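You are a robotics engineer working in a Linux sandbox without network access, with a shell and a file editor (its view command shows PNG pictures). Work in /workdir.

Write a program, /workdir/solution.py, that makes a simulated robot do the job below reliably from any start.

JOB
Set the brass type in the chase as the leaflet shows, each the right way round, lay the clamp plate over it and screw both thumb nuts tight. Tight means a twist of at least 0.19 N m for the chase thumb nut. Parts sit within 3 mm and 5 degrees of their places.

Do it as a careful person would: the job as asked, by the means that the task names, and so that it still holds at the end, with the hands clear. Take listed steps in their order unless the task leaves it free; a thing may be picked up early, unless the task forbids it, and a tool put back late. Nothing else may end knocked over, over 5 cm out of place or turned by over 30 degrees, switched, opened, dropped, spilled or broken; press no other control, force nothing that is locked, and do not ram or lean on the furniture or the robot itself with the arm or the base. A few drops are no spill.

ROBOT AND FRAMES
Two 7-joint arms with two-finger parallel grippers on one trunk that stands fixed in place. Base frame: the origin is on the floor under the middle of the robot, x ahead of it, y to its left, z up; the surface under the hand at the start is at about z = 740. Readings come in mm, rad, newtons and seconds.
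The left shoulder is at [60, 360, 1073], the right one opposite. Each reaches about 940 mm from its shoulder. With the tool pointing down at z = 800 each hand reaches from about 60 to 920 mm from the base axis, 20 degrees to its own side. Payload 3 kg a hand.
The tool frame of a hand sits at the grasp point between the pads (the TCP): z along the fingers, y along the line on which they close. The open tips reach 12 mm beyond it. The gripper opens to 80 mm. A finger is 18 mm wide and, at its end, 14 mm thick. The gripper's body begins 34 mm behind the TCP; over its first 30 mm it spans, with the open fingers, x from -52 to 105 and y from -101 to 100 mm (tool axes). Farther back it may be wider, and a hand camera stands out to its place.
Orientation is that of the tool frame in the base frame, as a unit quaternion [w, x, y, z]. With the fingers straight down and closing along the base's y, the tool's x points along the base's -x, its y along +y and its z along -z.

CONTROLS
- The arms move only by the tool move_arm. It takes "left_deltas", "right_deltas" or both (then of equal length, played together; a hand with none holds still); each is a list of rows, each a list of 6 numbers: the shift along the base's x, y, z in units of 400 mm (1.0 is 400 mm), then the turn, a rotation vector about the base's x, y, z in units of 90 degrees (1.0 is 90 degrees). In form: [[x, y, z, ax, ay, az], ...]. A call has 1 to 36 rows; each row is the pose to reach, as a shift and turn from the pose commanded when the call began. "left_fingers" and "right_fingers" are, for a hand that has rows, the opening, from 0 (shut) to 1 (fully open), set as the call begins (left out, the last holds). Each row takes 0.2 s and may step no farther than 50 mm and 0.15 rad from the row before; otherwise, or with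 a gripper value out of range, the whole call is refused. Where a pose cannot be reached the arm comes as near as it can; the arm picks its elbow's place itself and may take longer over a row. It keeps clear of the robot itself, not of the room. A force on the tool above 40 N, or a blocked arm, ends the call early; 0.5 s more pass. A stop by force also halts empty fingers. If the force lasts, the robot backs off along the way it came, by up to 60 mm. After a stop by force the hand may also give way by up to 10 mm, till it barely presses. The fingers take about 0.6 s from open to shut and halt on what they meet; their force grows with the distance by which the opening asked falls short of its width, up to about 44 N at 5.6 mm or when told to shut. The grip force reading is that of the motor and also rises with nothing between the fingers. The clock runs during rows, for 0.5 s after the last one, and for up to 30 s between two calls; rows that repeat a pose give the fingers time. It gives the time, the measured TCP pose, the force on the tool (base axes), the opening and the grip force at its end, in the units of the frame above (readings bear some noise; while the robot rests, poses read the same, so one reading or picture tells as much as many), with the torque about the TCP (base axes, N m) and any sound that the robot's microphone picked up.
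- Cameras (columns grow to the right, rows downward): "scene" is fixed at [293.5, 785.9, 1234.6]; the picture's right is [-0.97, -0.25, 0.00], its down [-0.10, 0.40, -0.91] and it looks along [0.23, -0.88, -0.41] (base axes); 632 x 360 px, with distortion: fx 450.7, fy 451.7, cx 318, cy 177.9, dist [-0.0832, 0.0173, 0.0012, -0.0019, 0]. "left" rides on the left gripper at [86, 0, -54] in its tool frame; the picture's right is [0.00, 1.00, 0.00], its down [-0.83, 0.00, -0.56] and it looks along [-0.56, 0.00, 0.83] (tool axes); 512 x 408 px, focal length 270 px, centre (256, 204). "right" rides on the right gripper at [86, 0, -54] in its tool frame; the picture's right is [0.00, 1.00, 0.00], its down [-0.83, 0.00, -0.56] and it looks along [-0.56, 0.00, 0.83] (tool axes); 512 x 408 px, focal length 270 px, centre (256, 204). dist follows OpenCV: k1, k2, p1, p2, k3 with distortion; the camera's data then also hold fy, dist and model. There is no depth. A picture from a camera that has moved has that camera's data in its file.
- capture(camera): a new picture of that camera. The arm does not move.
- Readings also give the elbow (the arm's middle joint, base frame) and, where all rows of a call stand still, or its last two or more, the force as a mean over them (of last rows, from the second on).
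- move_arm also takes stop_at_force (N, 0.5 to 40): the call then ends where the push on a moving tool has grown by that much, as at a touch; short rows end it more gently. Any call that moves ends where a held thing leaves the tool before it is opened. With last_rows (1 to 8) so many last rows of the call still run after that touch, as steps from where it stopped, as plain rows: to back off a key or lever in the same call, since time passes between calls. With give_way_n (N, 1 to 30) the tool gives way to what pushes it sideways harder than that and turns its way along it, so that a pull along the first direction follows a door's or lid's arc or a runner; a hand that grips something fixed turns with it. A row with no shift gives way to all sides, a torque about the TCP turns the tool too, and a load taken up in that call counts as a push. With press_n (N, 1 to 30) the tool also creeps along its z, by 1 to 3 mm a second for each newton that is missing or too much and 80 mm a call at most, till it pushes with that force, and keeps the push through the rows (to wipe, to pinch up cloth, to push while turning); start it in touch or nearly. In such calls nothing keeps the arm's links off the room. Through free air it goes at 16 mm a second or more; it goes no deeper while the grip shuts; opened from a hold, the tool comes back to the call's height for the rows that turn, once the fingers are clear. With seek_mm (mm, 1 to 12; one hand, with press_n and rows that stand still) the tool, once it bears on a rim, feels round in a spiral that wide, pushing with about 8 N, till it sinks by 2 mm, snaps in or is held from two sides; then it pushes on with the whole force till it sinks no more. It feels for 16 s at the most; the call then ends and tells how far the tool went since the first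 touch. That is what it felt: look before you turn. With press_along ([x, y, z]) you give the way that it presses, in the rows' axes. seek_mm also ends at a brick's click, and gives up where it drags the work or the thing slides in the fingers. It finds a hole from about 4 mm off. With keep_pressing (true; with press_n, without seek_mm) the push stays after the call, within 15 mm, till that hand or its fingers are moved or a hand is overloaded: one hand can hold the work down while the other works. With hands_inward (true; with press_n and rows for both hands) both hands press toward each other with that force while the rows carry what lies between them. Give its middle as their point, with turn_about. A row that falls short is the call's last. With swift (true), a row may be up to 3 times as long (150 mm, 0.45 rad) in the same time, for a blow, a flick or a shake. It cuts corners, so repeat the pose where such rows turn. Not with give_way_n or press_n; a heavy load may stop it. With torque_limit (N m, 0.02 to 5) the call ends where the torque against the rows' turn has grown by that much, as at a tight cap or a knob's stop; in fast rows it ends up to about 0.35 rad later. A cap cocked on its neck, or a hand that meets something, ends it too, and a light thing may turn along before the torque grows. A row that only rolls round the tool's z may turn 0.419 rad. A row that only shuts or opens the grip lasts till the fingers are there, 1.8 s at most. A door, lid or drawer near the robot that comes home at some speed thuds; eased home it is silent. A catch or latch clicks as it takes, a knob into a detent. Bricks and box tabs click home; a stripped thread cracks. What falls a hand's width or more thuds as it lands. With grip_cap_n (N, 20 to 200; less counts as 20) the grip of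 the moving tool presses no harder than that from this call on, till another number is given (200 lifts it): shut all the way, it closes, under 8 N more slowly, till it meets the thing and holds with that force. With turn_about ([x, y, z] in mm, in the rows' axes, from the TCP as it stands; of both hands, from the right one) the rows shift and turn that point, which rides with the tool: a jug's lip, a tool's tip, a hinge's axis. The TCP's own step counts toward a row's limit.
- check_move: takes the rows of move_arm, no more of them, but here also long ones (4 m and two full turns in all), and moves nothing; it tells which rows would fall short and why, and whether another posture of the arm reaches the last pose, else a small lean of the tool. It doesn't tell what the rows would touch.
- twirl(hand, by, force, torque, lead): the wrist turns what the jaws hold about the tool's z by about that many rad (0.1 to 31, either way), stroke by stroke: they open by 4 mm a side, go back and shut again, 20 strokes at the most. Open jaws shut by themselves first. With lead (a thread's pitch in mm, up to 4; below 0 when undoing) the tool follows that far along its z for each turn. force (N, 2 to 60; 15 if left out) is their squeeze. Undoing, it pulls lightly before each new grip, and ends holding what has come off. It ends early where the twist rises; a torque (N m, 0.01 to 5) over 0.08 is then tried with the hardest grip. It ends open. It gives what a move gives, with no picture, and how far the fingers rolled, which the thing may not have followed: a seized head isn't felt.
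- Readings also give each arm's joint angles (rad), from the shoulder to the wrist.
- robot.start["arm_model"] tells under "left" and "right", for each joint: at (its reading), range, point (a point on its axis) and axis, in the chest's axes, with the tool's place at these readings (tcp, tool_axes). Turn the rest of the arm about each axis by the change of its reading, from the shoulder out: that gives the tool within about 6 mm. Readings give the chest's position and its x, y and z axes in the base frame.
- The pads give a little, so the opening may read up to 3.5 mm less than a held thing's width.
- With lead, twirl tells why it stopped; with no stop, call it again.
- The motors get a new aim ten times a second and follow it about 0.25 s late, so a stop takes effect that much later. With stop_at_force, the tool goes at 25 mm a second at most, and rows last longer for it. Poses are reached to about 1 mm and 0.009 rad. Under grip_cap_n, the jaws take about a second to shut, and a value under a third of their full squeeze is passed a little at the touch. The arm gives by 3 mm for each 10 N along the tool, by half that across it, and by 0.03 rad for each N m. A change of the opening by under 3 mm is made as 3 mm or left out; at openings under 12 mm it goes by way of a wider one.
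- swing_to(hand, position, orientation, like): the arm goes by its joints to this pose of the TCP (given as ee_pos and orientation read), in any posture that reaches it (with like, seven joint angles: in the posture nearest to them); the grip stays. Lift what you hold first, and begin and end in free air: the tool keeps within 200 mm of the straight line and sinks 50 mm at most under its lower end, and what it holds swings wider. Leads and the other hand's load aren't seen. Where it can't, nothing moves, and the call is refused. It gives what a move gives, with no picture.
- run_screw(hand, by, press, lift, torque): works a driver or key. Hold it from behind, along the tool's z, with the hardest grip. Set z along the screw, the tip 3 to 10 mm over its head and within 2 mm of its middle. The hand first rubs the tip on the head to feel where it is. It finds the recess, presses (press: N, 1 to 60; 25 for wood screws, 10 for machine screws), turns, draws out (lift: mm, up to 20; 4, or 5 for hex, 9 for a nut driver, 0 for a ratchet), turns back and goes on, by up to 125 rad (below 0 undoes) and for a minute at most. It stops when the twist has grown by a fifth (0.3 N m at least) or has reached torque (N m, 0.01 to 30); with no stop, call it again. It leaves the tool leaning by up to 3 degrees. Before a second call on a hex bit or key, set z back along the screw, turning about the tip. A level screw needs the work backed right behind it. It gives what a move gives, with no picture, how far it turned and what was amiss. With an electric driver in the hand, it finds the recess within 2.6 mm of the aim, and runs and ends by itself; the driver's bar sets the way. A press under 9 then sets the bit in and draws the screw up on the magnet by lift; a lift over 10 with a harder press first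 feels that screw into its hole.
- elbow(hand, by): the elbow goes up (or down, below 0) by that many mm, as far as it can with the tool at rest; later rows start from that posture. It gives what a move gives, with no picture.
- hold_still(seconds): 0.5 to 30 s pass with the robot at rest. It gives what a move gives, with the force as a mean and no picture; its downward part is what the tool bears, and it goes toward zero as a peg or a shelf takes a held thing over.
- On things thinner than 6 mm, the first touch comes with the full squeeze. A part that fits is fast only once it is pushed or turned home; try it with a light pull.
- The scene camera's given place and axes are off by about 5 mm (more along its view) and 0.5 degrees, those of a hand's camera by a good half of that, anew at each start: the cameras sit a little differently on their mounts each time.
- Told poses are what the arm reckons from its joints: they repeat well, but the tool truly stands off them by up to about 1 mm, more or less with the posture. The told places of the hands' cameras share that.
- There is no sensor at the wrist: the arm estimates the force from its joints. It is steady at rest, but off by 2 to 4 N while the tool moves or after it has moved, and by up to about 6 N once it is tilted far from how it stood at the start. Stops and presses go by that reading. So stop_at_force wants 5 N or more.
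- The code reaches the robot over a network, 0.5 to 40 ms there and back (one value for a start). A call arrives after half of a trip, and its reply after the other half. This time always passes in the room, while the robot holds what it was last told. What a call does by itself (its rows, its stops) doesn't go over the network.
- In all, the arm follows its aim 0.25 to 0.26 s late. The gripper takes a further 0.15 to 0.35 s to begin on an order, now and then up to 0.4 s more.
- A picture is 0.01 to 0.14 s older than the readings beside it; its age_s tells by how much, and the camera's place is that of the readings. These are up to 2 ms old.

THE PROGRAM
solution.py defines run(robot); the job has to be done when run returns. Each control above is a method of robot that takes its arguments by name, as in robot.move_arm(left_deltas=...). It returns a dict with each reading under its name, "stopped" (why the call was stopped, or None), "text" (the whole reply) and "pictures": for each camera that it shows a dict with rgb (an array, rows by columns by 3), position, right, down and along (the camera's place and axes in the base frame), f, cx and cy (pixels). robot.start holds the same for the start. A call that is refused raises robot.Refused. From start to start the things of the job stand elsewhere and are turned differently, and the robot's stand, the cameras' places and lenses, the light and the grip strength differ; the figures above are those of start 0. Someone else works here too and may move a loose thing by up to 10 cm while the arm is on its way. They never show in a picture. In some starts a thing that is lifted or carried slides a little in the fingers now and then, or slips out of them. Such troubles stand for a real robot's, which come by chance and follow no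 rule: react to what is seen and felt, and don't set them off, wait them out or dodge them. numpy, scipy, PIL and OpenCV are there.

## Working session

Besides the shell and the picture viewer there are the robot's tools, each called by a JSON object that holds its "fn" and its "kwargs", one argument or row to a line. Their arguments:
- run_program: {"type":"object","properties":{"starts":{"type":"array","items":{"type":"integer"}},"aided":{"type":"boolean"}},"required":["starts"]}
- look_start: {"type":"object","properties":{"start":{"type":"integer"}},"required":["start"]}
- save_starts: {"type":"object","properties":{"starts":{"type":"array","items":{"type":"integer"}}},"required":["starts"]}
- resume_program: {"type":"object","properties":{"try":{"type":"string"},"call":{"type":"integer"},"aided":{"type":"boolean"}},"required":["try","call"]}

Start 0 reads:
time_s: 0.0
left_ee_pos: [637.9, 285.5, 981.8]
left_orientation: [0.0, 0.0, 1.0, 0.0]
left_contact_force: [0.0, 0.0, 0.0]
left_wrist_torque: [0.0, 0.0, 0.0]
left_gripper_width: 79.9
left_grip_force: 0.1
left_joint angles: [0.098, 0.201, 0.03, 2.049, -0.009, 0.89, 0.133]
left_elbow: [203.0, 343.0, 1365.9]
right_ee_pos: [534.3, -218.4, 1005.2]
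right_orientation: [0.0, 0.0, 1.0, 0.0]
right_contact_force: [0.0, 0.0, 0.0]
right_wrist_torque: [0.0, 0.0, 0.0]
right_gripper_width: 79.9
right_grip_force: 0.1
right_joint angles: [0.202, -0.073, 0.087, 2.339, 0.009, 0.876, 0.284]
right_elbow: [116.1, -341.2, 1394.1]
chest position: [-0.1, 0.2, 1073.0]
chest axes: [[1.0, -0.0002, 0.0], [0.0002, 1.0, 0.0], [0.0, 0.0, 1.0]]
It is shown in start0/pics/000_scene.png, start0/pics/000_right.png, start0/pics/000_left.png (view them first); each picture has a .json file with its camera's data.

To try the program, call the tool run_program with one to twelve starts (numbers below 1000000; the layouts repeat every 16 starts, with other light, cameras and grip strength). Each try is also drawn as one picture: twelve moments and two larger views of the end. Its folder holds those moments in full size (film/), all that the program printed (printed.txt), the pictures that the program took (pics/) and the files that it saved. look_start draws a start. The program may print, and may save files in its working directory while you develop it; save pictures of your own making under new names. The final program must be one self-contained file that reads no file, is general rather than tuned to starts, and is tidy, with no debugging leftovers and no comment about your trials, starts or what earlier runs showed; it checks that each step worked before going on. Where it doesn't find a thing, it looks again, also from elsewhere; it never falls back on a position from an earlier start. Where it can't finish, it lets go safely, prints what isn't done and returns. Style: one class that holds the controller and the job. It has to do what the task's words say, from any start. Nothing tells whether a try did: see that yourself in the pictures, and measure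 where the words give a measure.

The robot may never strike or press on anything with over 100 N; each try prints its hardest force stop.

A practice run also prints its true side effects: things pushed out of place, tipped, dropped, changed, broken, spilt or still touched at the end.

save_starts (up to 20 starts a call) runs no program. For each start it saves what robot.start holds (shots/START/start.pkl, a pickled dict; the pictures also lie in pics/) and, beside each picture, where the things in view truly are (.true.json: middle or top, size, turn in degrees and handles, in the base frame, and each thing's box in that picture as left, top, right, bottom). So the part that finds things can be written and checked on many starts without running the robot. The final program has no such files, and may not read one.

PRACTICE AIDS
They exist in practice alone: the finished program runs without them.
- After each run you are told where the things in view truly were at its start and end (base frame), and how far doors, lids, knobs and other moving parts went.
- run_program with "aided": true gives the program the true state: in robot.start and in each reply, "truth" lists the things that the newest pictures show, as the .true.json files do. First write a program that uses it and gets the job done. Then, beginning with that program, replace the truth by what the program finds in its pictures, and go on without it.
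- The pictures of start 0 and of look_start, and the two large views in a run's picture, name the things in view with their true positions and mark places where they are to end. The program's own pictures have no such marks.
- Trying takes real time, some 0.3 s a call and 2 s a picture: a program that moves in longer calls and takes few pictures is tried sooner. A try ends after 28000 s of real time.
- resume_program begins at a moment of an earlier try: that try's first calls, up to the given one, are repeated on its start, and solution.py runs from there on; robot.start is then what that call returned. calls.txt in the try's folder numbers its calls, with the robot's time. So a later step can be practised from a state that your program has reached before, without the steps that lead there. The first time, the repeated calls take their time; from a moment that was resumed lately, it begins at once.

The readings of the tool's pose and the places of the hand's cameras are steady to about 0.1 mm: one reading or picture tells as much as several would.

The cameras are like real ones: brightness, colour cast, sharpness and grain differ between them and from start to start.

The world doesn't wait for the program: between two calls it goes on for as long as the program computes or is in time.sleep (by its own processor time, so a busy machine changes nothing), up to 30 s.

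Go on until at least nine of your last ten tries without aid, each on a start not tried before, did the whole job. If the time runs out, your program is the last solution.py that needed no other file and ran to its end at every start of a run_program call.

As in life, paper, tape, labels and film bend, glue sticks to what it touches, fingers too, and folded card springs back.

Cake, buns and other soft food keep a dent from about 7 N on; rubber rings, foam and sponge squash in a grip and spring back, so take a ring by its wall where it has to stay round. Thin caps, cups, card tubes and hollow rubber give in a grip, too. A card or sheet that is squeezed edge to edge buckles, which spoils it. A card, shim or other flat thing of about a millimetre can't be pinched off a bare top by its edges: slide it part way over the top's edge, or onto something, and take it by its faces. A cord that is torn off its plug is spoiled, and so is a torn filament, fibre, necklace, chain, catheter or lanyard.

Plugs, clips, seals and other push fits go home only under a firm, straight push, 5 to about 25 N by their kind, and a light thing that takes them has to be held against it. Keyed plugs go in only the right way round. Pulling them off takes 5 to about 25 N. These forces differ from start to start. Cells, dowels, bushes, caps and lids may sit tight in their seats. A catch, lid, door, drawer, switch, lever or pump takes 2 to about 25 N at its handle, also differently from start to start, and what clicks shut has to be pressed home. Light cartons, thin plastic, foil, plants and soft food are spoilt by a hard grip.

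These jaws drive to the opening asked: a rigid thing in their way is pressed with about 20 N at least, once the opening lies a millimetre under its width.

```bash
cd /workdir; ls -laR . | head -50; cat start0/pics/*.json; nproc; free -g; python3 -c "import cv2, scipy, numpy; print(cv2.__version__, scipy.__version__, numpy.__version__)"
```

```text
.:
total 16
drwxr-xr-x  4 agent agent 4096 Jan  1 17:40 .
drwxr-xr-x 22 root  root  4096 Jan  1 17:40 ..
drwxr-xr-x  2 agent agent 4096 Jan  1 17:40 pics
drwxr-xr-x  3 agent agent 4096 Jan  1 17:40 start0

./pics:
total 8
drwxr-xr-x 2 agent agent 4096 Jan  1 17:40 .
drwxr-xr-x 4 agent agent 4096 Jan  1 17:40 ..

./start0:
total 12
drwxr-xr-x 3 agent agent 4096 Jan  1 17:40 .
drwxr-xr-x 4 agent agent 4096 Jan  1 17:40 ..
drwxr-xr-x 2 agent agent 4096 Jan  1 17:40 pics

./start0/pics:
total 812
drwxr-xr-x 2 agent agent   4096 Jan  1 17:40 .
drwxr-xr-x 3 agent agent   4096 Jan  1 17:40 ..
-rw-r--r-- 1 agent agent    194 Jan  1  1970 000_left.json
-rw-r--r-- 1 agent agent 247296 Jan  1  1970 000_left.png
-rw-r--r-- 1 agent agent    196 Jan  1  1970 000_right.json
-rw-r--r-- 1 agent agent 269011 Jan  1  1970 000_right.png
-rw-r--r-- 1 agent agent    275 Jan  1  1970 000_scene.json
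-rw-r--r-- 1 agent agent 287321 Jan  1  1970 000_scene.png
{"position": [551.8, 284.9, 1036.3], "right": [0.0003, 1.0, -0.0007], "down": [0.8265, 0.0001, 0.5629], "along": [0.5629, -0.0008, -0.8265], "f": 269.6, "cx": 256.0, "cy": 204.0, "age_s": 0.073}{"position": [447.0, -218.8, 1059.8], "right": [-0.0003, 1.0, -0.0006], "down": [0.8264, 0.0005, 0.5631], "along": [0.5631, -0.0003, -0.8264], "f": 269.6, "cx": 256.0, "cy": 204.0, "age_s": 0.104}{"position": [293.5, 785.9, 1234.6], "right": [-0.9677, -0.252, 0.0], "down": [-0.1045, 0.4014, -0.9099], "along": [0.2293, -0.8806, -0.4147], "f": 450.7, "cx": 318.0, "cy": 177.9, "fy": 451.7, "dist": [-0.0832, 0.0173, 0.0012, -0.0019, 0], "model": "radial", "age_s": 0.094}2
               total        used        free      shared  buff/cache   available
Mem:               3           0           3           0           0           3
Swap:              0           0           0
4.12.0 1.16.1 2.3.5
```

View /workdir/start0/pics/000_scene.png

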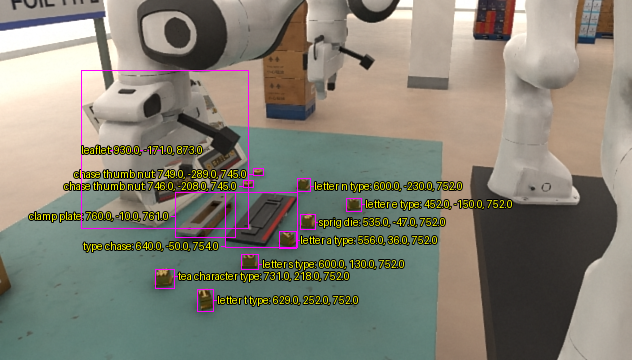

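View /workdir/start0/pics/000_right.png

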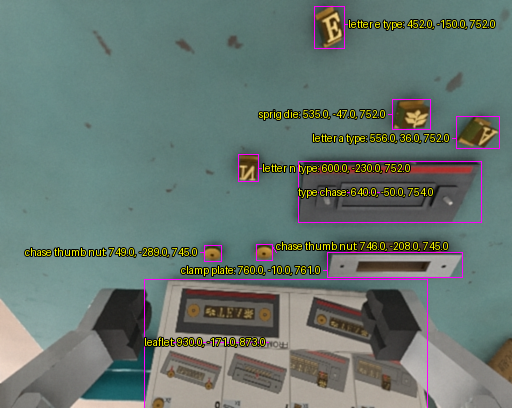

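View /workdir/start0/pics/000_left.png

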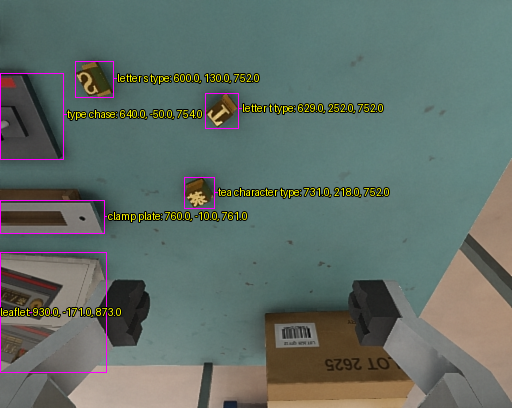

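{"fn": "save_starts", "kwargs": {
  "starts": [0,1,2,3,4,5,6,7,8,9,10,11,12,13,14,15]
}}

```text
shots/0: start.pkl, pics/000_scene.true.json, pics/000_right.true.json, pics/000_left.true.json
shots/1: start.pkl, pics/000_scene.true.json, pics/000_right.true.json, pics/000_left.true.json
shots/2: start.pkl, pics/000_scene.true.json, pics/000_right.true.json, pics/000_left.true.json
shots/3: start.pkl, pics/000_scene.true.json, pics/000_right.true.json, pics/000_left.true.json
shots/4: start.pkl, pics/000_scene.true.json, pics/000_right.true.json, pics/000_left.true.json
shots/5: start.pkl, pics/000_scene.true.json, pics/000_right.true.json, pics/000_left.true.json
shots/6: start.pkl, pics/000_scene.true.json, pics/000_right.true.json, pics/000_left.true.json
shots/7: start.pkl, pics/000_scene.true.json, pics/000_right.true.json, pics/000_left.true.json
shots/8: start.pkl, pics/000_scene.true.json, pics/000_right.true.json, pics/000_left.true.json
shots/9: start.pkl, pics/000_scene.true.json, pics/000_right.true.json, pics/000_left.true.json
shots/10: start.pkl, pics/000_scene.true.json, pics/000_right.true.json, pics/000_left.true.json
shots/11: start.pkl, pics/000_scene.true.json, pics/000_right.true.json, pics/000_left.true.json
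shots/12: start.pkl, pics/000_scene.true.json, pics/000_right.true.json, pics/000_left.true.json
shots/13: start.pkl, pics/000_scene.true.json, pics/000_right.true.json, pics/000_left.true.json
shots/14: start.pkl, pics/000_scene.true.json, pics/000_right.true.json, pics/000_left.true.json
shots/15: start.pkl, pics/000_scene.true.json, pics/000_right.true.json, pics/000_left.true.json
```

{"fn": "look_start", "kwargs": {
  "start": 1
}}

```text
time_s: 0.0
left_ee_pos: [471.4, 226.8, 1084.3]
left_orientation: [-0.001, 0.0, 1.0, 0.001]
left_contact_force: [0.0, 0.0, 0.0]
left_wrist_torque: [0.0, 0.0, 0.0]
left_gripper_width: 80.1
left_grip_force: 0.1
left_joint angles: [0.154, -0.361, 0.148, 2.414, 0.058, 1.087, 0.265]
left_elbow: [23.0, 352.9, 1396.9]
right_ee_pos: [504.7, -145.6, 1077.2]
right_orientation: [0.0, 0.0, 1.0, 0.0]
right_contact_force: [0.0, 0.0, 0.0]
right_wrist_torque: [0.0, 0.0, 0.0]
right_gripper_width: 80.1
right_grip_force: 0.1
right_joint angles: [0.347, -0.164, 0.098, 2.241, 0.017, 1.065, 0.435]
right_elbow: [84.9, -341.9, 1398.0]
chest position: [0.0, 0.0, 1073.0]
chest axes: [[1.0, 0.0, 0.0], [0.0, 1.0, 0.0], [0.0, 0.0, 1.0]]
pictures: runs/002_start1/pics/000_scene.png, runs/002_start1/pics/000_right.png, runs/002_start1/pics/000_left.png
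```

```bash
cd /workdir; cat shots/0/pics/000_scene.true.json; echo; cat shots/0/pics/000_right.true.json; echo; python3 -c "
import pickle
s=pickle.load(open('shots/0/start.pkl','rb'))
for k,v in s.items():
    if k=='pictures':
        for c,p in v.items(): print(c,{a:(b if a!='rgb' else b.shape) for a,b in p.items()})
    else: print(k,repr(v))
"
```

```text
{"time_s": 0.0, "things": [{"name": "sprig die", "centre": [535.0, -47.0, 752.0], "size": [26.0, 30.0, 23.0], "yaw": 94.0, "tilt": 0, "foot_top_z": [740.0, 763.0], "box": [300, 214, 315, 229]}, {"name": "letter t type", "centre": [629.0, 252.0, 752.0], "size": [19.0, 30.0, 23.0], "yaw": -142.0, "tilt": 0, "foot_top_z": [740.0, 763.0], "box": [197, 289, 213, 311]}, {"name": "letter e type", "centre": [452.0, -150.0, 752.0], "size": [17.0, 30.0, 23.0], "yaw": -65.0, "tilt": 0, "foot_top_z": [740.0, 763.0], "box": [346, 198, 361, 211]}, {"name": "letter a type", "centre": [556.0, 36.0, 752.0], "size": [21.0, 30.0, 23.0], "yaw": -107.0, "tilt": 0, "foot_top_z": [740.0, 763.0], "box": [279, 231, 296, 248]}, {"name": "tea character type", "centre": [731.0, 218.0, 752.0], "size": [24.0, 30.0, 23.0], "yaw": 114.0, "tilt": 0, "foot_top_z": [740.0, 763.0], "box": [155, 269, 174, 288]}, {"name": "clamp plate", "centre": [760.0, -10.0, 761.0], "size": [192.0, 48.0, 6.0], "yaw": -90.0, "tilt": 0, "foot_top_z": [758.0, 764.0], "box": [175, 192, 235, 237]}, {"name": "chase thumb nut", "centre": [746.0, -208.0, 745.0], "size": [26.0, 26.0, 11.0], "yaw": 60.0, "tilt": 0, "foot_top_z": [740.0, 751.0], "box": [243, 180, 253, 187]}, {"name": "chase thumb nut", "centre": [749.0, -289.0, 745.0], "size": [26.0, 26.0, 11.0], "yaw": 138.0, "tilt": 0, "foot_top_z": [740.0, 751.0], "box": [253, 168, 263, 175]}, {"name": "letter n type", "centre":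 [600.0, -230.0, 752.0], "size": [22.0, 30.0, 23.0], "yaw": -94.0, "tilt": 0, "foot_top_z": [740.0, 763.0], "box": [297, 178, 310, 191]}, {"name": "letter s type", "centre": [600.0, 130.0, 752.0], "size": [15.0, 30.0, 23.0], "yaw": -76.0, "tilt": 0, "foot_top_z": [740.0, 763.0], "box": [241, 254, 258, 269]}, {"name": "type chase", "centre": [640.0, -50.0, 754.0], "size": [220.0, 90.0, 29.0], "yaw": -90.0, "tilt": 0, "foot_top_z": [740.0, 769.0], "box": [225, 192, 297, 247]}, {"name": "leaflet", "centre": [930.0, -171.0, 873.0], "size": [420.0, 193.0, 265.0], "yaw": -95.0, "tilt": 0, "foot_top_z": [740.0, 1005.0], "box": [81, 70, 248, 228]}]}
{"time_s": 0.0, "things": [{"name": "sprig die", "centre": [535.0, -47.0, 752.0], "size": [26.0, 30.0, 23.0], "yaw": 94.0, "tilt": 0, "foot_top_z": [740.0, 763.0], "box": [392, 99, 430, 129]}, {"name": "letter t type", "centre": [629.0, 252.0, 752.0], "size": [19.0, 30.0, 23.0], "yaw": -142.0, "tilt": 0, "foot_top_z": [740.0, 763.0]}, {"name": "letter e type", "centre": [452.0, -150.0, 752.0], "size": [17.0, 30.0, 23.0], "yaw": -65.0, "tilt": 0, "foot_top_z": [740.0, 763.0], "box": [314, 6, 344, 48]}, {"name": "letter a type", "centre": [556.0, 36.0, 752.0], "size": [21.0, 30.0, 23.0], "yaw": -107.0, "tilt": 0, "foot_top_z": [740.0, 763.0], "box": [456, 116, 499, 148]}, {"name": "tea character type", "centre": [731.0, 218.0, 752.0], "size": [24.0, 30.0, 23.0], "yaw": 114.0, "tilt": 0, "foot_top_z": [740.0, 763.0]}, {"name": "clamp plate", "centre": [760.0, -10.0, 761.0], "size": [192.0, 48.0, 6.0], "yaw": -90.0, "tilt": 0, "foot_top_z": [758.0, 764.0], "box": [327, 252, 462, 277]}, {"name": "chase thumb nut", "centre": [746.0, -208.0, 745.0], "size": [26.0, 26.0, 11.0], "yaw": 60.0, "tilt": 0, "foot_top_z": [740.0, 751.0], "box": [256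, 244, 272, 260]}, {"name": "chase thumb nut", "centre": [749.0, -289.0, 745.0], "size": [26.0, 26.0, 11.0], "yaw": 138.0, "tilt": 0, "foot_top_z": [740.0, 751.0], "box": [204, 245, 221, 261]}, {"name": "letter n type", "centre": [600.0, -230.0, 752.0], "size": [22.0, 30.0, 23.0], "yaw": -94.0, "tilt": 0, "foot_top_z": [740.0, 763.0], "box": [238, 154, 258, 181]}, {"name": "letter s type", "centre": [600.0, 130.0, 752.0], "size": [15.0, 30.0, 23.0], "yaw": -76.0, "tilt": 0, "foot_top_z": [740.0, 763.0]}, {"name": "type chase", "centre": [640.0, -50.0, 754.0], "size": [220.0, 90.0, 29.0], "yaw": -90.0, "tilt": 0, "foot_top_z": [740.0, 769.0], "box": [298, 161, 481, 222]}, {"name": "leaflet", "centre": [930.0, -171.0, 873.0], "size": [420.0, 193.0, 265.0], "yaw": -95.0, "tilt": 0, "foot_top_z": [740.0, 1005.0], "box": [144, 279, 427, 408]}]}
stopped None
text 'time_s: 0.0\nleft_ee_pos: [637.9, 285.5, 981.8]\nleft_orientation: [0.0, 0.0, 1.0, 0.0]\nleft_contact_force: [0.0, 0.0, 0.0]\nleft_wrist_torque: [0.0, 0.0, 0.0]\nleft_gripper_width: 79.9\nleft_grip_force: 0.1\nleft_joint angles: [0.098, 0.201, 0.03, 2.049, -0.009, 0.89, 0.133]\nleft_elbow: [203.0, 343.0, 1365.9]\nright_ee_pos: [534.3, -218.4, 1005.2]\nright_orientation: [0.0, 0.0, 1.0, 0.0]\nright_contact_force: [0.0, 0.0, 0.0]\nright_wrist_torque: [0.0, 0.0, 0.0]\nright_gripper_width: 79.9\nright_grip_force: 0.1\nright_joint angles: [0.202, -0.073, 0.087, 2.339, 0.009, 0.876, 0.284]\nright_elbow: [116.1, -341.2, 1394.1]\nchest position: [-0.1, 0.2, 1073.0]\nchest axes: [[1.0, -0.0002, 0.0], [0.0002, 1.0, 0.0], [0.0, 0.0, 1.0]]'
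time_s 0.0
left_ee_pos [637.9, 285.5, 981.8]
left_orientation [0.0, 0.0, 1.0, 0.0]
left_contact_force [0.0, 0.0, 0.0]
left_wrist_torque [0.0, 0.0, 0.0]
left_gripper_width 79.9
left_grip_force 0.1
left_joint angles [0.098, 0.201, 0.03, 2.049, -0.009, 0.89, 0.133]
left_elbow [203.0, 343.0, 1365.9]
right_ee_pos [534.3, -218.4, 1005.2]
right_orientation [0.0, 0.0, 1.0, 0.0]
right_contact_force [0.0, 0.0, 0.0]
right_wrist_torque [0.0, 0.0, 0.0]
right_gripper_width 79.9
right_grip_force 0.1
right_joint angles [0.202, -0.073, 0.087, 2.339, 0.009, 0.876, 0.284]
right_elbow [116.1, -341.2, 1394.1]
chest position [-0.1, 0.2, 1073.0]
chest axes [[1.0, -0.0002, 0.0], [0.0002, 1.0, 0.0], [0.0, 0.0, 1.0]]
scene {'position': array([ 293.5,  785.9, 1234.6]), 'right': array([-0.9677, -0.252 ,  0.    ]), 'down': array([-0.1045,  0.4014, -0.9099]), 'along': array([ 0.2293, -0.8806, -0.4147]), 'f': 450.7, 'cx': 318.0, 'cy': 177.9, 'fy': 451.7, 'dist': array([-0.0832,  0.0173,  0.0012, -0.0019,  0.    ]), 'model': 'radial', 'age_s': 0.094, 'rgb': (360, 632, 3)}
right {'position': array([ 447. , -218.8, 1059.8]), 'right': array([-3.e-04,  1.e+00, -6.e-04]), 'down': array([8.264e-01, 5.000e-04, 5.631e-01]), 'along': array([ 5.631e-01, -3.000e-04, -8.264e-01]), 'f': 269.6, 'cx': 256.0, 'cy': 204.0, 'age_s': 0.104, 'rgb': (408, 512, 3)}
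left {'position': array([ 551.8,  284.9, 1036.3]), 'right': array([ 3.e-04,  1.e+00, -7.e-04]), 'down': array([8.265e-01, 1.000e-04, 5.629e-01]), 'along': array([ 5.629e-01, -8.000e-04, -8.265e-01]), 'f': 269.6, 'cx': 256.0, 'cy': 204.0, 'age_s': 0.073, 'rgb': (408, 512, 3)}
arm_model {'left': {'at': [0.09844, 0.20106, 0.03054, 2.04971, -0.0082, 0.89064, 0.13299], 'range': [[-2.86234, 2.86234], [-1.72788, 1.72788], [-2.86234, 2.86234], [0.10472, 3.03687], [-2.86234, 2.86234], [-0.57596, 3.12414], [-3.64774, 2.07694]], 'point': [[60.0, 360.0, 0.0], [60.0, 360.0, 0.0], [122.8, 353.8, 309.6], [203.0, 343.3, 293.2], [550.4, 297.4, 115.9], [550.4, 297.4, 115.9], [637.6, 285.7, 8.9]], 'axis': [[0.0, 0.0, -1.0], [0.0983, 0.9952, 0.0], [-0.1987, 0.0196, -0.9799], [0.1281, 0.9917, -0.0061], [-0.7707, 0.1034, 0.6287], [0.1331, 0.9911, 0.0002], [-0.0002, -0.0002, 1.0]], 'slides': [False, False, False, False, False, False, False], 'tcp': [637.7, 285.7, -91.1], 'tool_axes': [[-1.0, 0.0005, -0.0002], [0.0005, 1.0, 0.0002], [0.0002, 0.0002, -1.0]]}, 'right': {'at': [0.20193, -0.074, 0.08744, 2.33804, 0.00855, 0.8765, 0.28397], 'range': [[-2.86234, 2.86234], [-1.72788, 1.72788], [-2.86234, 2.86234], [0.10472, 3.03687], [-2.86234, 2.86234], [-0.57596, 3.12414], [-3.64774, 2.07694]], 'point': [[60.0, -360.0, 0.0], [60.0, -360.0, 0.0], [37.1, -364.7, 315.1], [116.0, -341.2, 321.2], [449.9, -243.0, 139.2], [449.9, -243.0, 139.2], [534.4, -218.4, 32.2]], 'axis': [[0.0, 0.0, 1.0], [-0.2006, 0.9797, 0.0], [-0.0724, -0.0148, 0.9973], [-0.2852, 0.9584, -0.0065], [0.7382, 0.2154, -0.6393], [-0.28, 0.96, 0.0001], [0.0006, 0.0003, -1.0]], 'slides': [False, False, False, False, False, False, False], 'tcp': [534.5, -218.3, -67.8], 'tool_axes': [[-1.0, 0.0001, -0.0006], [0.0001, 1.0, 0.0003], [0.0006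, 0.0003, -1.0]]}}
```

View /workdir/runs/002_start1/pics/000_scene.png

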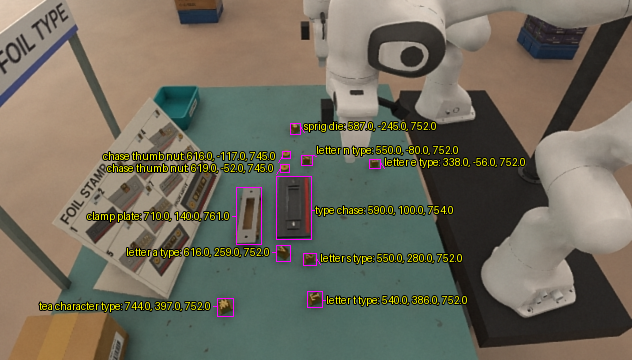

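View /workdir/runs/002_start1/pics/000_right.png

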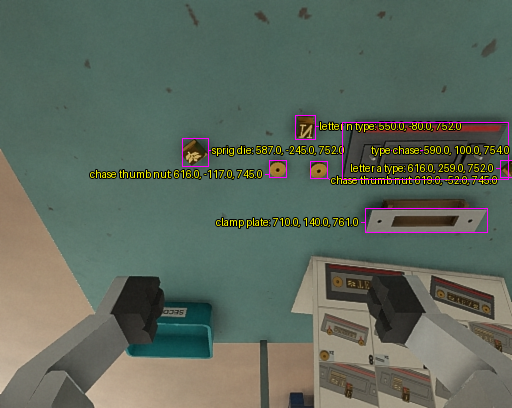

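```bash
cd /workdir; cat > tab.py <<'E'
import json,pickle,sys
for s in range(16):
    th={}
    for c in ['scene','right','left']:
        for t in json.load(open(f'shots/{s}/pics/000_{c}.true.json'))['things']:
            th[(t['name'],tuple(t['centre']))]=t
    st=pickle.load(open(f'shots/{s}/start.pkl','rb'))
    print('---',s,st['left_ee_pos'],st['right_ee_pos'],st['pictures']['scene']['position'], st['pictures']['left']['f'],st['pictures']['right']['f'])
    for k in sorted(th):
        t=th[k];print('  ',t['name'],t['centre'],t['size'],t['yaw'],t['foot_top_z'],{a:b for a,b in t.items() if a not in('name','centre','size','yaw','foot_top_z','box','tilt')} or '')
E
python3 tab.py
python3 -c "
from PIL import Image
for c in ['scene']:
  for k in range(2):
    ims=[Image.open(f'shots/{s}/pics/000_{c}.png') for s in range(k*8,k*8+8)]
    w,h=ims[0].size
    M=Image.new('RGB',(w*2,h*4))
    for i,m in enumerate(ims): M.paste(m,((i%2)*w,(i//2)*h))
    M.save(f'/tmp/m_{c}{k}.png')
"
```

```text
--- 0 [637.9, 285.5, 981.8] [534.3, -218.4, 1005.2] [ 293.5  785.9 1234.6] 269.6 269.6
   chase thumb nut [746.0, -208.0, 745.0] [26.0, 26.0, 11.0] 60.0 [740.0, 751.0] 
   chase thumb nut [749.0, -289.0, 745.0] [26.0, 26.0, 11.0] 138.0 [740.0, 751.0] 
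   clamp plate [760.0, -10.0, 761.0] [192.0, 48.0, 6.0] -90.0 [758.0, 764.0] 
   leaflet [930.0, -171.0, 873.0] [420.0, 193.0, 265.0] -95.0 [740.0, 1005.0] 
   letter a type [556.0, 36.0, 752.0] [21.0, 30.0, 23.0] -107.0 [740.0, 763.0] 
   letter e type [452.0, -150.0, 752.0] [17.0, 30.0, 23.0] -65.0 [740.0, 763.0] 
   letter n type [600.0, -230.0, 752.0] [22.0, 30.0, 23.0] -94.0 [740.0, 763.0] 
   letter s type [600.0, 130.0, 752.0] [15.0, 30.0, 23.0] -76.0 [740.0, 763.0] 
   letter t type [629.0, 252.0, 752.0] [19.0, 30.0, 23.0] -142.0 [740.0, 763.0] 
   sprig die [535.0, -47.0, 752.0] [26.0, 30.0, 23.0] 94.0 [740.0, 763.0] 
   tea character type [731.0, 218.0, 752.0] [24.0, 30.0, 23.0] 114.0 [740.0, 763.0] 
   type chase [640.0, -50.0, 754.0] [220.0, 90.0, 29.0] -90.0 [740.0, 769.0] 
--- 1 [471.4, 226.8, 1084.3] [504.7, -145.6, 1077.2] [ 554.1  773.3 1523.6] 269.6 269.6
   chase thumb nut [616.0, -117.0, 745.0] [26.0, 26.0, 11.0] -127.0 [740.0, 751.0] 
   chase thumb nut [619.0, -52.0, 745.0] [26.0, 26.0, 11.0] 160.0 [740.0, 751.0] 
   clamp plate [710.0, 140.0, 761.0] [192.0, 48.0, 6.0] -90.0 [758.0, 764.0] 
   letter a type [616.0, 259.0, 752.0] [21.0, 30.0, 23.0] 53.0 [740.0, 763.0] 
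   letter e type [338.0, -56.0, 752.0] [17.0, 30.0, 23.0] 95.0 [740.0, 763.0] 
   letter n type [550.0, -80.0, 752.0] [22.0, 30.0, 23.0] -94.0 [740.0, 763.0] 
   letter s type [550.0, 280.0, 752.0] [15.0, 30.0, 23.0] -76.0 [740.0, 763.0] 
   letter t type [540.0, 386.0, 752.0] [19.0, 30.0, 23.0] -71.0 [740.0, 763.0] 
   sprig die [587.0, -245.0, 752.0] [26.0, 30.0, 23.0] -54.0 [740.0, 763.0] 
   tea character type [744.0, 397.0, 752.0] [24.0, 30.0, 23.0] 116.0 [740.0, 763.0] 
   type chase [590.0, 100.0, 754.0] [220.0, 90.0, 29.0] -90.0 [740.0, 769.0] 
--- 2 [469.7, 283.3, 1011.4] [494.2, -168.8, 1072.9] [ 101.1  793.1 1200.9] 269.6 269.6
   chase thumb nut [651.0, -157.0, 745.0] [26.0, 26.0, 11.0] 82.0 [740.0, 751.0] 
   chase thumb nut [697.0, -233.0, 745.0] [26.0, 26.0, 11.0] -80.0 [740.0, 751.0] 
   clamp plate [710.0, 40.0, 761.0] [192.0, 48.0, 6.0] -90.0 [758.0, 764.0] 
   letter a type [671.0, 210.0, 752.0] [21.0, 30.0, 23.0] -150.0 [740.0, 763.0] 
   letter e type [446.0, -140.0, 752.0] [17.0, 30.0, 23.0] -99.0 [740.0, 763.0] 
   letter n type [550.0, -180.0, 752.0] [22.0, 30.0, 23.0] -94.0 [740.0, 763.0] 
   letter s type [550.0, 180.0, 752.0] [15.0, 30.0, 23.0] -76.0 [740.0, 763.0] 
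   letter t type [415.0, 164.0, 752.0] [19.0, 30.0, 23.0] 104.0 [740.0, 763.0] 
   sprig die [501.0, 111.0, 752.0] [26.0, 30.0, 23.0] 163.0 [740.0, 763.0] 
   tea character type [587.0, 358.0, 752.0] [24.0, 30.0, 23.0] -34.0 [740.0, 763.0] 
   type chase [590.0, 0.0, 754.0] [220.0, 90.0, 29.0] -90.0 [740.0, 769.0] 
--- 3 [548.4, 271.2, 1019.0] [492.9, -187.3, 1018.8] [ 357.   908.3 1122.5] 269.6 269.6
   chase thumb nut [552.0, -107.0, 745.0] [26.0, 26.0, 11.0] 163.0 [740.0, 751.0] 
   chase thumb nut [737.0, 22.0, 745.0] [26.0, 26.0, 11.0] 92.0 [740.0, 751.0] 
   clamp plate [760.0, 140.0, 761.0] [192.0, 48.0, 6.0] -90.0 [758.0, 764.0] 
   leaflet [916.0, 145.0, 873.0] [420.0, 193.0, 265.0] -95.0 [740.0, 1005.0] 
   letter a type [752.0, 331.0, 752.0] [21.0, 30.0, 23.0] -68.0 [740.0, 763.0] 
   letter e type [515.0, -55.0, 752.0] [17.0, 30.0, 23.0] -26.0 [740.0, 763.0] 
   letter n type [600.0, -80.0, 752.0] [22.0, 30.0, 23.0] -94.0 [740.0, 763.0] 
   letter s type [600.0, 280.0, 752.0] [15.0, 30.0, 23.0] -76.0 [740.0, 763.0] 
   letter t type [627.0, 433.0, 752.0] [19.0, 30.0, 23.0] -156.0 [740.0, 763.0] 
   sprig die [764.0, -101.0, 752.0] [26.0, 30.0, 23.0] -56.0 [740.0, 763.0] 
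   tea character type [640.0, 369.0, 752.0] [24.0, 30.0, 23.0] -178.0 [740.0, 763.0] 
   type chase [640.0, 100.0, 754.0] [220.0, 90.0, 29.0] -90.0 [740.0, 769.0] 
--- 4 [525.8, 423.8, 1031.6] [592.7, -174.1, 981.8] [ -12.1  657.7 1337.8] 269.6 269.6
   chase thumb nut [708.0, -143.0, 745.0] [26.0, 26.0, 11.0] 94.0 [740.0, 751.0] 
   chase thumb nut [753.0, 12.0, 745.0] [26.0, 26.0, 11.0] 22.0 [740.0, 751.0] 
   clamp plate [760.0, 140.0, 761.0] [192.0, 48.0, 6.0] -90.0 [758.0, 764.0] 
   letter a type [695.0, 318.0, 752.0] [21.0, 30.0, 23.0] -76.0 [740.0, 763.0] 
   letter e type [439.0, -28.0, 752.0] [17.0, 30.0, 23.0] 152.0 [740.0, 763.0] 
   letter n type [600.0, -80.0, 752.0] [22.0, 30.0, 23.0] -94.0 [740.0, 763.0] 
   letter s type [600.0, 280.0, 752.0] [15.0, 30.0, 23.0] -76.0 [740.0, 763.0] 
   letter t type [652.0, 452.0, 752.0] [19.0, 30.0, 23.0] -104.0 [740.0, 763.0] 
   sprig die [520.0, 110.0, 752.0] [26.0, 30.0, 23.0] -118.0 [740.0, 763.0] 
   tea character type [683.0, 391.0, 752.0] [24.0, 30.0, 23.0] -1.0 [740.0, 763.0] 
   type chase [640.0, 100.0, 754.0] [220.0, 90.0, 29.0] -90.0 [740.0, 769.0] 
--- 5 [473.2, 248.1, 1051.8] [663.3, -154.8, 1044.9] [-100.8  912.3 1581.1] 269.6 269.6
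   chase thumb nut [638.0, -239.0, 745.0] [26.0, 26.0, 11.0] -35.0 [740.0, 751.0] 
   chase thumb nut [868.0, 20.0, 745.0] [26.0, 26.0, 11.0] -129.0 [740.0, 751.0] 
   clamp plate [810.0, 140.0, 761.0] [192.0, 48.0, 6.0] -90.0 [758.0, 764.0] 
   letter a type [780.0, 281.0, 752.0] [21.0, 30.0, 23.0] 160.0 [740.0, 763.0] 
   letter e type [486.0, -116.0, 752.0] [17.0, 30.0, 23.0] -14.0 [740.0, 763.0] 
   letter n type [650.0, -80.0, 752.0] [22.0, 30.0, 23.0] -94.0 [740.0, 763.0] 
   letter s type [650.0, 280.0, 752.0] [15.0, 30.0, 23.0] -76.0 [740.0, 763.0] 
   letter t type [512.0, 333.0, 752.0] [19.0, 30.0, 23.0] 8.0 [740.0, 763.0] 
   sprig die [783.0, -159.0, 752.0] [26.0, 30.0, 23.0] 15.0 [740.0, 763.0] 
   tea character type [671.0, 456.0, 752.0] [24.0, 30.0, 23.0] 24.0 [740.0, 763.0] 
   type chase [690.0, 100.0, 754.0] [220.0, 90.0, 29.0] -90.0 [740.0, 769.0] 
--- 6 [531.6, 234.2, 1019.6] [498.8, -181.9, 1072.3] [ 575.8  706.9 1458.1] 269.6 269.6
   chase thumb nut [668.0, -117.0, 745.0] [26.0, 26.0, 11.0] 167.0 [740.0, 751.0] 
   chase thumb nut [732.0, -125.0, 745.0] [26.0, 26.0, 11.0] -121.0 [740.0, 751.0] 
   clamp plate [760.0, 90.0, 761.0] [192.0, 48.0, 6.0] -90.0 [758.0, 764.0] 
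   letter a type [747.0, 220.0, 752.0] [21.0, 30.0, 23.0] 76.0 [740.0, 763.0] 
   letter e type [468.0, -235.0, 752.0] [17.0, 30.0, 23.0] 86.0 [740.0, 763.0] 
   letter n type [600.0, -130.0, 752.0] [22.0, 30.0, 23.0] -94.0 [740.0, 763.0] 
   letter s type [600.0, 230.0, 752.0] [15.0, 30.0, 23.0] -76.0 [740.0, 763.0] 
   letter t type [571.0, 295.0, 752.0] [19.0, 30.0, 23.0] -135.0 [740.0, 763.0] 
   sprig die [557.0, 16.0, 752.0] [26.0, 30.0, 23.0] -67.0 [740.0, 763.0] 
   tea character type [646.0, 202.0, 752.0] [24.0, 30.0, 23.0] -3.0 [740.0, 763.0] 
   type chase [640.0, 50.0, 754.0] [220.0, 90.0, 29.0] -90.0 [740.0, 769.0] 
--- 7 [533.5, 256.3, 1015.0] [614.5, -196.4, 1038.7] [3.8940e+02 4.0000e-01 1.6916e+03] 269.6 269.6
   chase thumb nut [634.0, -202.0, 745.0] [26.0, 26.0, 11.0] 82.0 [740.0, 751.0] 
   chase thumb nut [719.0, -50.0, 745.0] [26.0, 26.0, 11.0] 132.0 [740.0, 751.0] 
   clamp plate [710.0, 90.0, 761.0] [192.0, 48.0, 6.0] -90.0 [758.0, 764.0] 
   leaflet [902.0, 110.0, 873.0] [420.0, 193.0, 265.0] -84.0 [740.0, 1005.0] 
   letter a type [618.0, 201.0, 752.0] [21.0, 30.0, 23.0] 61.0 [740.0, 763.0] 
   letter e type [605.0, -100.0, 752.0] [17.0, 30.0, 23.0] 17.0 [740.0, 763.0] 
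   letter n type [550.0, -130.0, 752.0] [22.0, 30.0, 23.0] -94.0 [740.0, 763.0] 
   letter s type [550.0, 230.0, 752.0] [15.0, 30.0, 23.0] -76.0 [740.0, 763.0] 
   letter t type [467.0, 211.0, 752.0] [19.0, 30.0, 23.0] -19.0 [740.0, 763.0] 
   sprig die [706.0, -135.0, 752.0] [26.0, 30.0, 23.0] -15.0 [740.0, 763.0] 
   tea character type [577.0, 319.0, 752.0] [24.0, 30.0, 23.0] 167.0 [740.0, 763.0] 
   type chase [590.0, 50.0, 754.0] [220.0, 90.0, 29.0] -90.0 [740.0, 769.0] 
--- 8 [551.1, 177.4, 1069.0] [557.2, -230.8, 1042.2] [ 357.4  811.4 1352.6] 269.6 269.6
   chase thumb nut [595.0, -175.0, 745.0] [26.0, 26.0, 11.0] 159.0 [740.0, 751.0] 
   chase thumb nut [744.0, -236.0, 745.0] [26.0, 26.0, 11.0] 44.0 [740.0, 751.0] 
   clamp plate [710.0, 90.0, 761.0] [192.0, 48.0, 6.0] -90.0 [758.0, 764.0] 
   letter a type [665.0, 251.0, 752.0] [21.0, 30.0, 23.0] -46.0 [740.0, 763.0] 
   letter e type [418.0, -202.0, 752.0] [17.0, 30.0, 23.0] -116.0 [740.0, 763.0] 
   letter n type [550.0, -130.0, 752.0] [22.0, 30.0, 23.0] -94.0 [740.0, 763.0] 
   letter s type [550.0, 230.0, 752.0] [15.0, 30.0, 23.0] -76.0 [740.0, 763.0] 
   letter t type [643.0, 361.0, 752.0] [19.0, 30.0, 23.0] -139.0 [740.0, 763.0] 
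   sprig die [510.0, -51.0, 752.0] [26.0, 30.0, 23.0] -145.0 [740.0, 763.0] 
   tea character type [739.0, 220.0, 752.0] [24.0, 30.0, 23.0] -70.0 [740.0, 763.0] 
   type chase [590.0, 50.0, 754.0] [220.0, 90.0, 29.0] -90.0 [740.0, 769.0] 
--- 9 [510.5, 259.5, 985.2] [546.1, -303.4, 992.0] [ 293.3 -145.  1690.5] 269.6 269.6
   chase thumb nut [640.0, -181.0, 745.0] [26.0, 26.0, 11.0] -24.0 [740.0, 751.0] 
   chase thumb nut [724.0, -79.0, 745.0] [26.0, 26.0, 11.0] -52.0 [740.0, 751.0] 
   clamp plate [710.0, 90.0, 761.0] [192.0, 48.0, 6.0] -90.0 [758.0, 764.0] 
   letter a type [693.0, 220.0, 752.0] [21.0, 30.0, 23.0] 21.0 [740.0, 763.0] 
   letter e type [484.0, -127.0, 752.0] [17.0, 30.0, 23.0] -81.0 [740.0, 763.0] 
   letter n type [550.0, -130.0, 752.0] [22.0, 30.0, 23.0] -94.0 [740.0, 763.0] 
   letter s type [550.0, 230.0, 752.0] [15.0, 30.0, 23.0] -76.0 [740.0, 763.0] 
   letter t type [500.0, 226.0, 752.0] [19.0, 30.0, 23.0] -124.0 [740.0, 763.0] 
   sprig die [711.0, -236.0, 752.0] [26.0, 30.0, 23.0] 171.0 [740.0, 763.0] 
   tea character type [669.0, 318.0, 752.0] [24.0, 30.0, 23.0] 166.0 [740.0, 763.0] 
   type chase [590.0, 50.0, 754.0] [220.0, 90.0, 29.0] -90.0 [740.0, 769.0] 
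--- 10 [614.9, 326.4, 993.1] [644.0, -263.5, 1067.1] [ 231.6 -597.4 1473. ] 269.6 269.6
   chase thumb nut [684.0, -216.0, 745.0] [26.0, 26.0, 11.0] -26.0 [740.0, 751.0] 
   chase thumb nut [753.0, -170.0, 745.0] [26.0, 26.0, 11.0] 78.0 [740.0, 751.0] 
   clamp plate [710.0, 90.0, 761.0] [192.0, 48.0, 6.0] -90.0 [758.0, 764.0] 
   leaflet [912.0, 158.0, 873.0] [420.0, 193.0, 265.0] -97.0 [740.0, 1005.0] 
   letter a type [698.0, 246.0, 752.0] [21.0, 30.0, 23.0] 121.0 [740.0, 763.0] 
   letter e type [613.0, -147.0, 752.0] [17.0, 30.0, 23.0] 171.0 [740.0, 763.0] 
   letter n type [550.0, -130.0, 752.0] [22.0, 30.0, 23.0] -94.0 [740.0, 763.0] 
   letter s type [550.0, 230.0, 752.0] [15.0, 30.0, 23.0] -76.0 [740.0, 763.0] 
   letter t type [479.0, 211.0, 752.0] [19.0, 30.0, 23.0] -57.0 [740.0, 763.0] 
   sprig die [468.0, 31.0, 752.0] [26.0, 30.0, 23.0] 140.0 [740.0, 763.0] 
   tea character type [623.0, 248.0, 752.0] [24.0, 30.0, 23.0] 52.0 [740.0, 763.0] 
   type chase [590.0, 50.0, 754.0] [220.0, 90.0, 29.0] -90.0 [740.0, 769.0] 
--- 11 [631.0, 247.6, 1004.1] [616.0, -215.7, 982.9] [ 268.7 1379.3 1751.5] 269.6 269.6
   chase thumb nut [611.0, -144.0, 745.0] [26.0, 26.0, 11.0] 60.0 [740.0, 751.0] 
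   chase thumb nut [767.0, -64.0, 745.0] [26.0, 26.0, 11.0] 140.0 [740.0, 751.0] 
   clamp plate [710.0, 90.0, 761.0] [192.0, 48.0, 6.0] -90.0 [758.0, 764.0] 
   leaflet [931.0, 18.0, 873.0] [420.0, 193.0, 265.0] -98.0 [740.0, 1005.0] 
   letter a type [643.0, 260.0, 752.0] [21.0, 30.0, 23.0] -71.0 [740.0, 763.0] 
   letter e type [497.0, -210.0, 752.0] [17.0, 30.0, 23.0] 112.0 [740.0, 763.0] 
   letter n type [550.0, -130.0, 752.0] [22.0, 30.0, 23.0] -94.0 [740.0, 763.0] 
   letter s type [550.0, 230.0, 752.0] [15.0, 30.0, 23.0] -76.0 [740.0, 763.0] 
   letter t type [493.0, 296.0, 752.0] [19.0, 30.0, 23.0] -26.0 [740.0, 763.0] 
   sprig die [666.0, -83.0, 752.0] [26.0, 30.0, 23.0] -14.0 [740.0, 763.0] 
   tea character type [575.0, 302.0, 752.0] [24.0, 30.0, 23.0] -2.0 [740.0, 763.0] 
   type chase [590.0, 50.0, 754.0] [220.0, 90.0, 29.0] -90.0 [740.0, 769.0] 
--- 12 [521.1, 192.2, 979.6] [506.2, -248.3, 1055.4] [ 281.8 -680.6 1407. ] 269.6 269.6
   chase thumb nut [748.0, -255.0, 745.0] [26.0, 26.0, 11.0] -109.0 [740.0, 751.0] 
   chase thumb nut [818.0, -286.0, 745.0] [26.0, 26.0, 11.0] -77.0 [740.0, 751.0] 
   clamp plate [760.0, 40.0, 761.0] [192.0, 48.0, 6.0] -90.0 [758.0, 764.0] 
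   letter a type [556.0, 175.0, 752.0] [21.0, 30.0, 23.0] -4.0 [740.0, 763.0] 
   letter e type [544.0, -311.0, 752.0] [17.0, 30.0, 23.0] -65.0 [740.0, 763.0] 
   letter n type [600.0, -180.0, 752.0] [22.0, 30.0, 23.0] -94.0 [740.0, 763.0] 
   letter s type [600.0, 180.0, 752.0] [15.0, 30.0, 23.0] -76.0 [740.0, 763.0] 
   letter t type [521.0, 124.0, 752.0] [19.0, 30.0, 23.0] -45.0 [740.0, 763.0] 
   sprig die [738.0, -153.0, 752.0] [26.0, 30.0, 23.0] 92.0 [740.0, 763.0] 
   tea character type [739.0, 227.0, 752.0] [24.0, 30.0, 23.0] 72.0 [740.0, 763.0] 
   type chase [640.0, 0.0, 754.0] [220.0, 90.0, 29.0] -90.0 [740.0, 769.0] 
--- 13 [530.0, 163.6, 1009.7] [612.6, -289.2, 1030.5] [ 169.5  -37.9 2104.6] 269.6 269.6
   chase thumb nut [687.0, -229.0, 745.0] [26.0, 26.0, 11.0] -66.0 [740.0, 751.0] 
   chase thumb nut [735.0, -152.0, 745.0] [26.0, 26.0, 11.0] -167.0 [740.0, 751.0] 
   clamp plate [710.0, 40.0, 761.0] [192.0, 48.0, 6.0] -90.0 [758.0, 764.0] 
   leaflet [911.0, -105.0, 873.0] [420.0, 193.0, 265.0] -76.0 [740.0, 1005.0] 
   letter a type [707.0, 164.0, 752.0] [21.0, 30.0, 23.0] 93.0 [740.0, 763.0] 
   letter e type [503.0, -228.0, 752.0] [17.0, 30.0, 23.0] -6.0 [740.0, 763.0] 
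   letter n type [550.0, -180.0, 752.0] [22.0, 30.0, 23.0] -94.0 [740.0, 763.0] 
   letter s type [550.0, 180.0, 752.0] [15.0, 30.0, 23.0] -76.0 [740.0, 763.0] 
   letter t type [408.0, 217.0, 752.0] [19.0, 30.0, 23.0] 51.0 [740.0, 763.0] 
   sprig die [475.0, 31.0, 752.0] [26.0, 30.0, 23.0] -23.0 [740.0, 763.0] 
   tea character type [685.0, 307.0, 752.0] [24.0, 30.0, 23.0] 72.0 [740.0, 763.0] 
   type chase [590.0, 0.0, 754.0] [220.0, 90.0, 29.0] -90.0 [740.0, 769.0] 
--- 14 [521.0, 137.3, 1052.8] [498.3, -235.6, 1049.7] [ 626.6  553.9 1592.4] 269.6 269.6
   chase thumb nut [594.0, -145.0, 745.0] [26.0, 26.0, 11.0] -134.0 [740.0, 751.0] 
   chase thumb nut [827.0, -177.0, 745.0] [26.0, 26.0, 11.0] -37.0 [740.0, 751.0] 
   clamp plate [810.0, 40.0, 761.0] [192.0, 48.0, 6.0] -90.0 [758.0, 764.0] 
   letter a type [717.0, 209.0, 752.0] [21.0, 30.0, 23.0] 138.0 [740.0, 763.0] 
   letter e type [553.0, -331.0, 752.0] [17.0, 30.0, 23.0] -155.0 [740.0, 763.0] 
   letter n type [650.0, -180.0, 752.0] [22.0, 30.0, 23.0] -94.0 [740.0, 763.0] 
   letter s type [650.0, 180.0, 752.0] [15.0, 30.0, 23.0] -76.0 [740.0, 763.0] 
   letter t type [666.0, 307.0, 752.0] [19.0, 30.0, 23.0] -166.0 [740.0, 763.0] 
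   sprig die [607.0, 93.0, 752.0] [26.0, 30.0, 23.0] -150.0 [740.0, 763.0] 
   tea character type [665.0, 229.0, 752.0] [24.0, 30.0, 23.0] 121.0 [740.0, 763.0] 
   type chase [690.0, 0.0, 754.0] [220.0, 90.0, 29.0] -90.0 [740.0, 769.0] 
--- 15 [539.0, 124.0, 1085.8] [506.6, -317.6, 1040.0] [ 375.4  730.  1390.6] 269.6 269.6
   chase thumb nut [645.0, -218.0, 745.0] [26.0, 26.0, 11.0] 134.0 [740.0, 751.0] 
   chase thumb nut [674.0, -159.0, 745.0] [26.0, 26.0, 11.0] -36.0 [740.0, 751.0] 
   clamp plate [710.0, 40.0, 761.0] [192.0, 48.0, 6.0] -90.0 [758.0, 764.0] 
   letter a type [635.0, 176.0, 752.0] [21.0, 30.0, 23.0] 112.0 [740.0, 763.0] 
   letter e type [447.0, -201.0, 752.0] [17.0, 30.0, 23.0] -90.0 [740.0, 763.0] 
   letter n type [550.0, -180.0, 752.0] [22.0, 30.0, 23.0] -94.0 [740.0, 763.0] 
   letter s type [550.0, 180.0, 752.0] [15.0, 30.0, 23.0] -76.0 [740.0, 763.0] 
   letter t type [558.0, 256.0, 752.0] [19.0, 30.0, 23.0] 117.0 [740.0, 763.0] 
   sprig die [498.0, -188.0, 752.0] [26.0, 30.0, 23.0] -49.0 [740.0, 763.0] 
   tea character type [642.0, 267.0, 752.0] [24.0, 30.0, 23.0] 2.0 [740.0, 763.0] 
   type chase [590.0, 0.0, 754.0] [220.0, 90.0, 29.0] -90.0 [740.0, 769.0] 
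```

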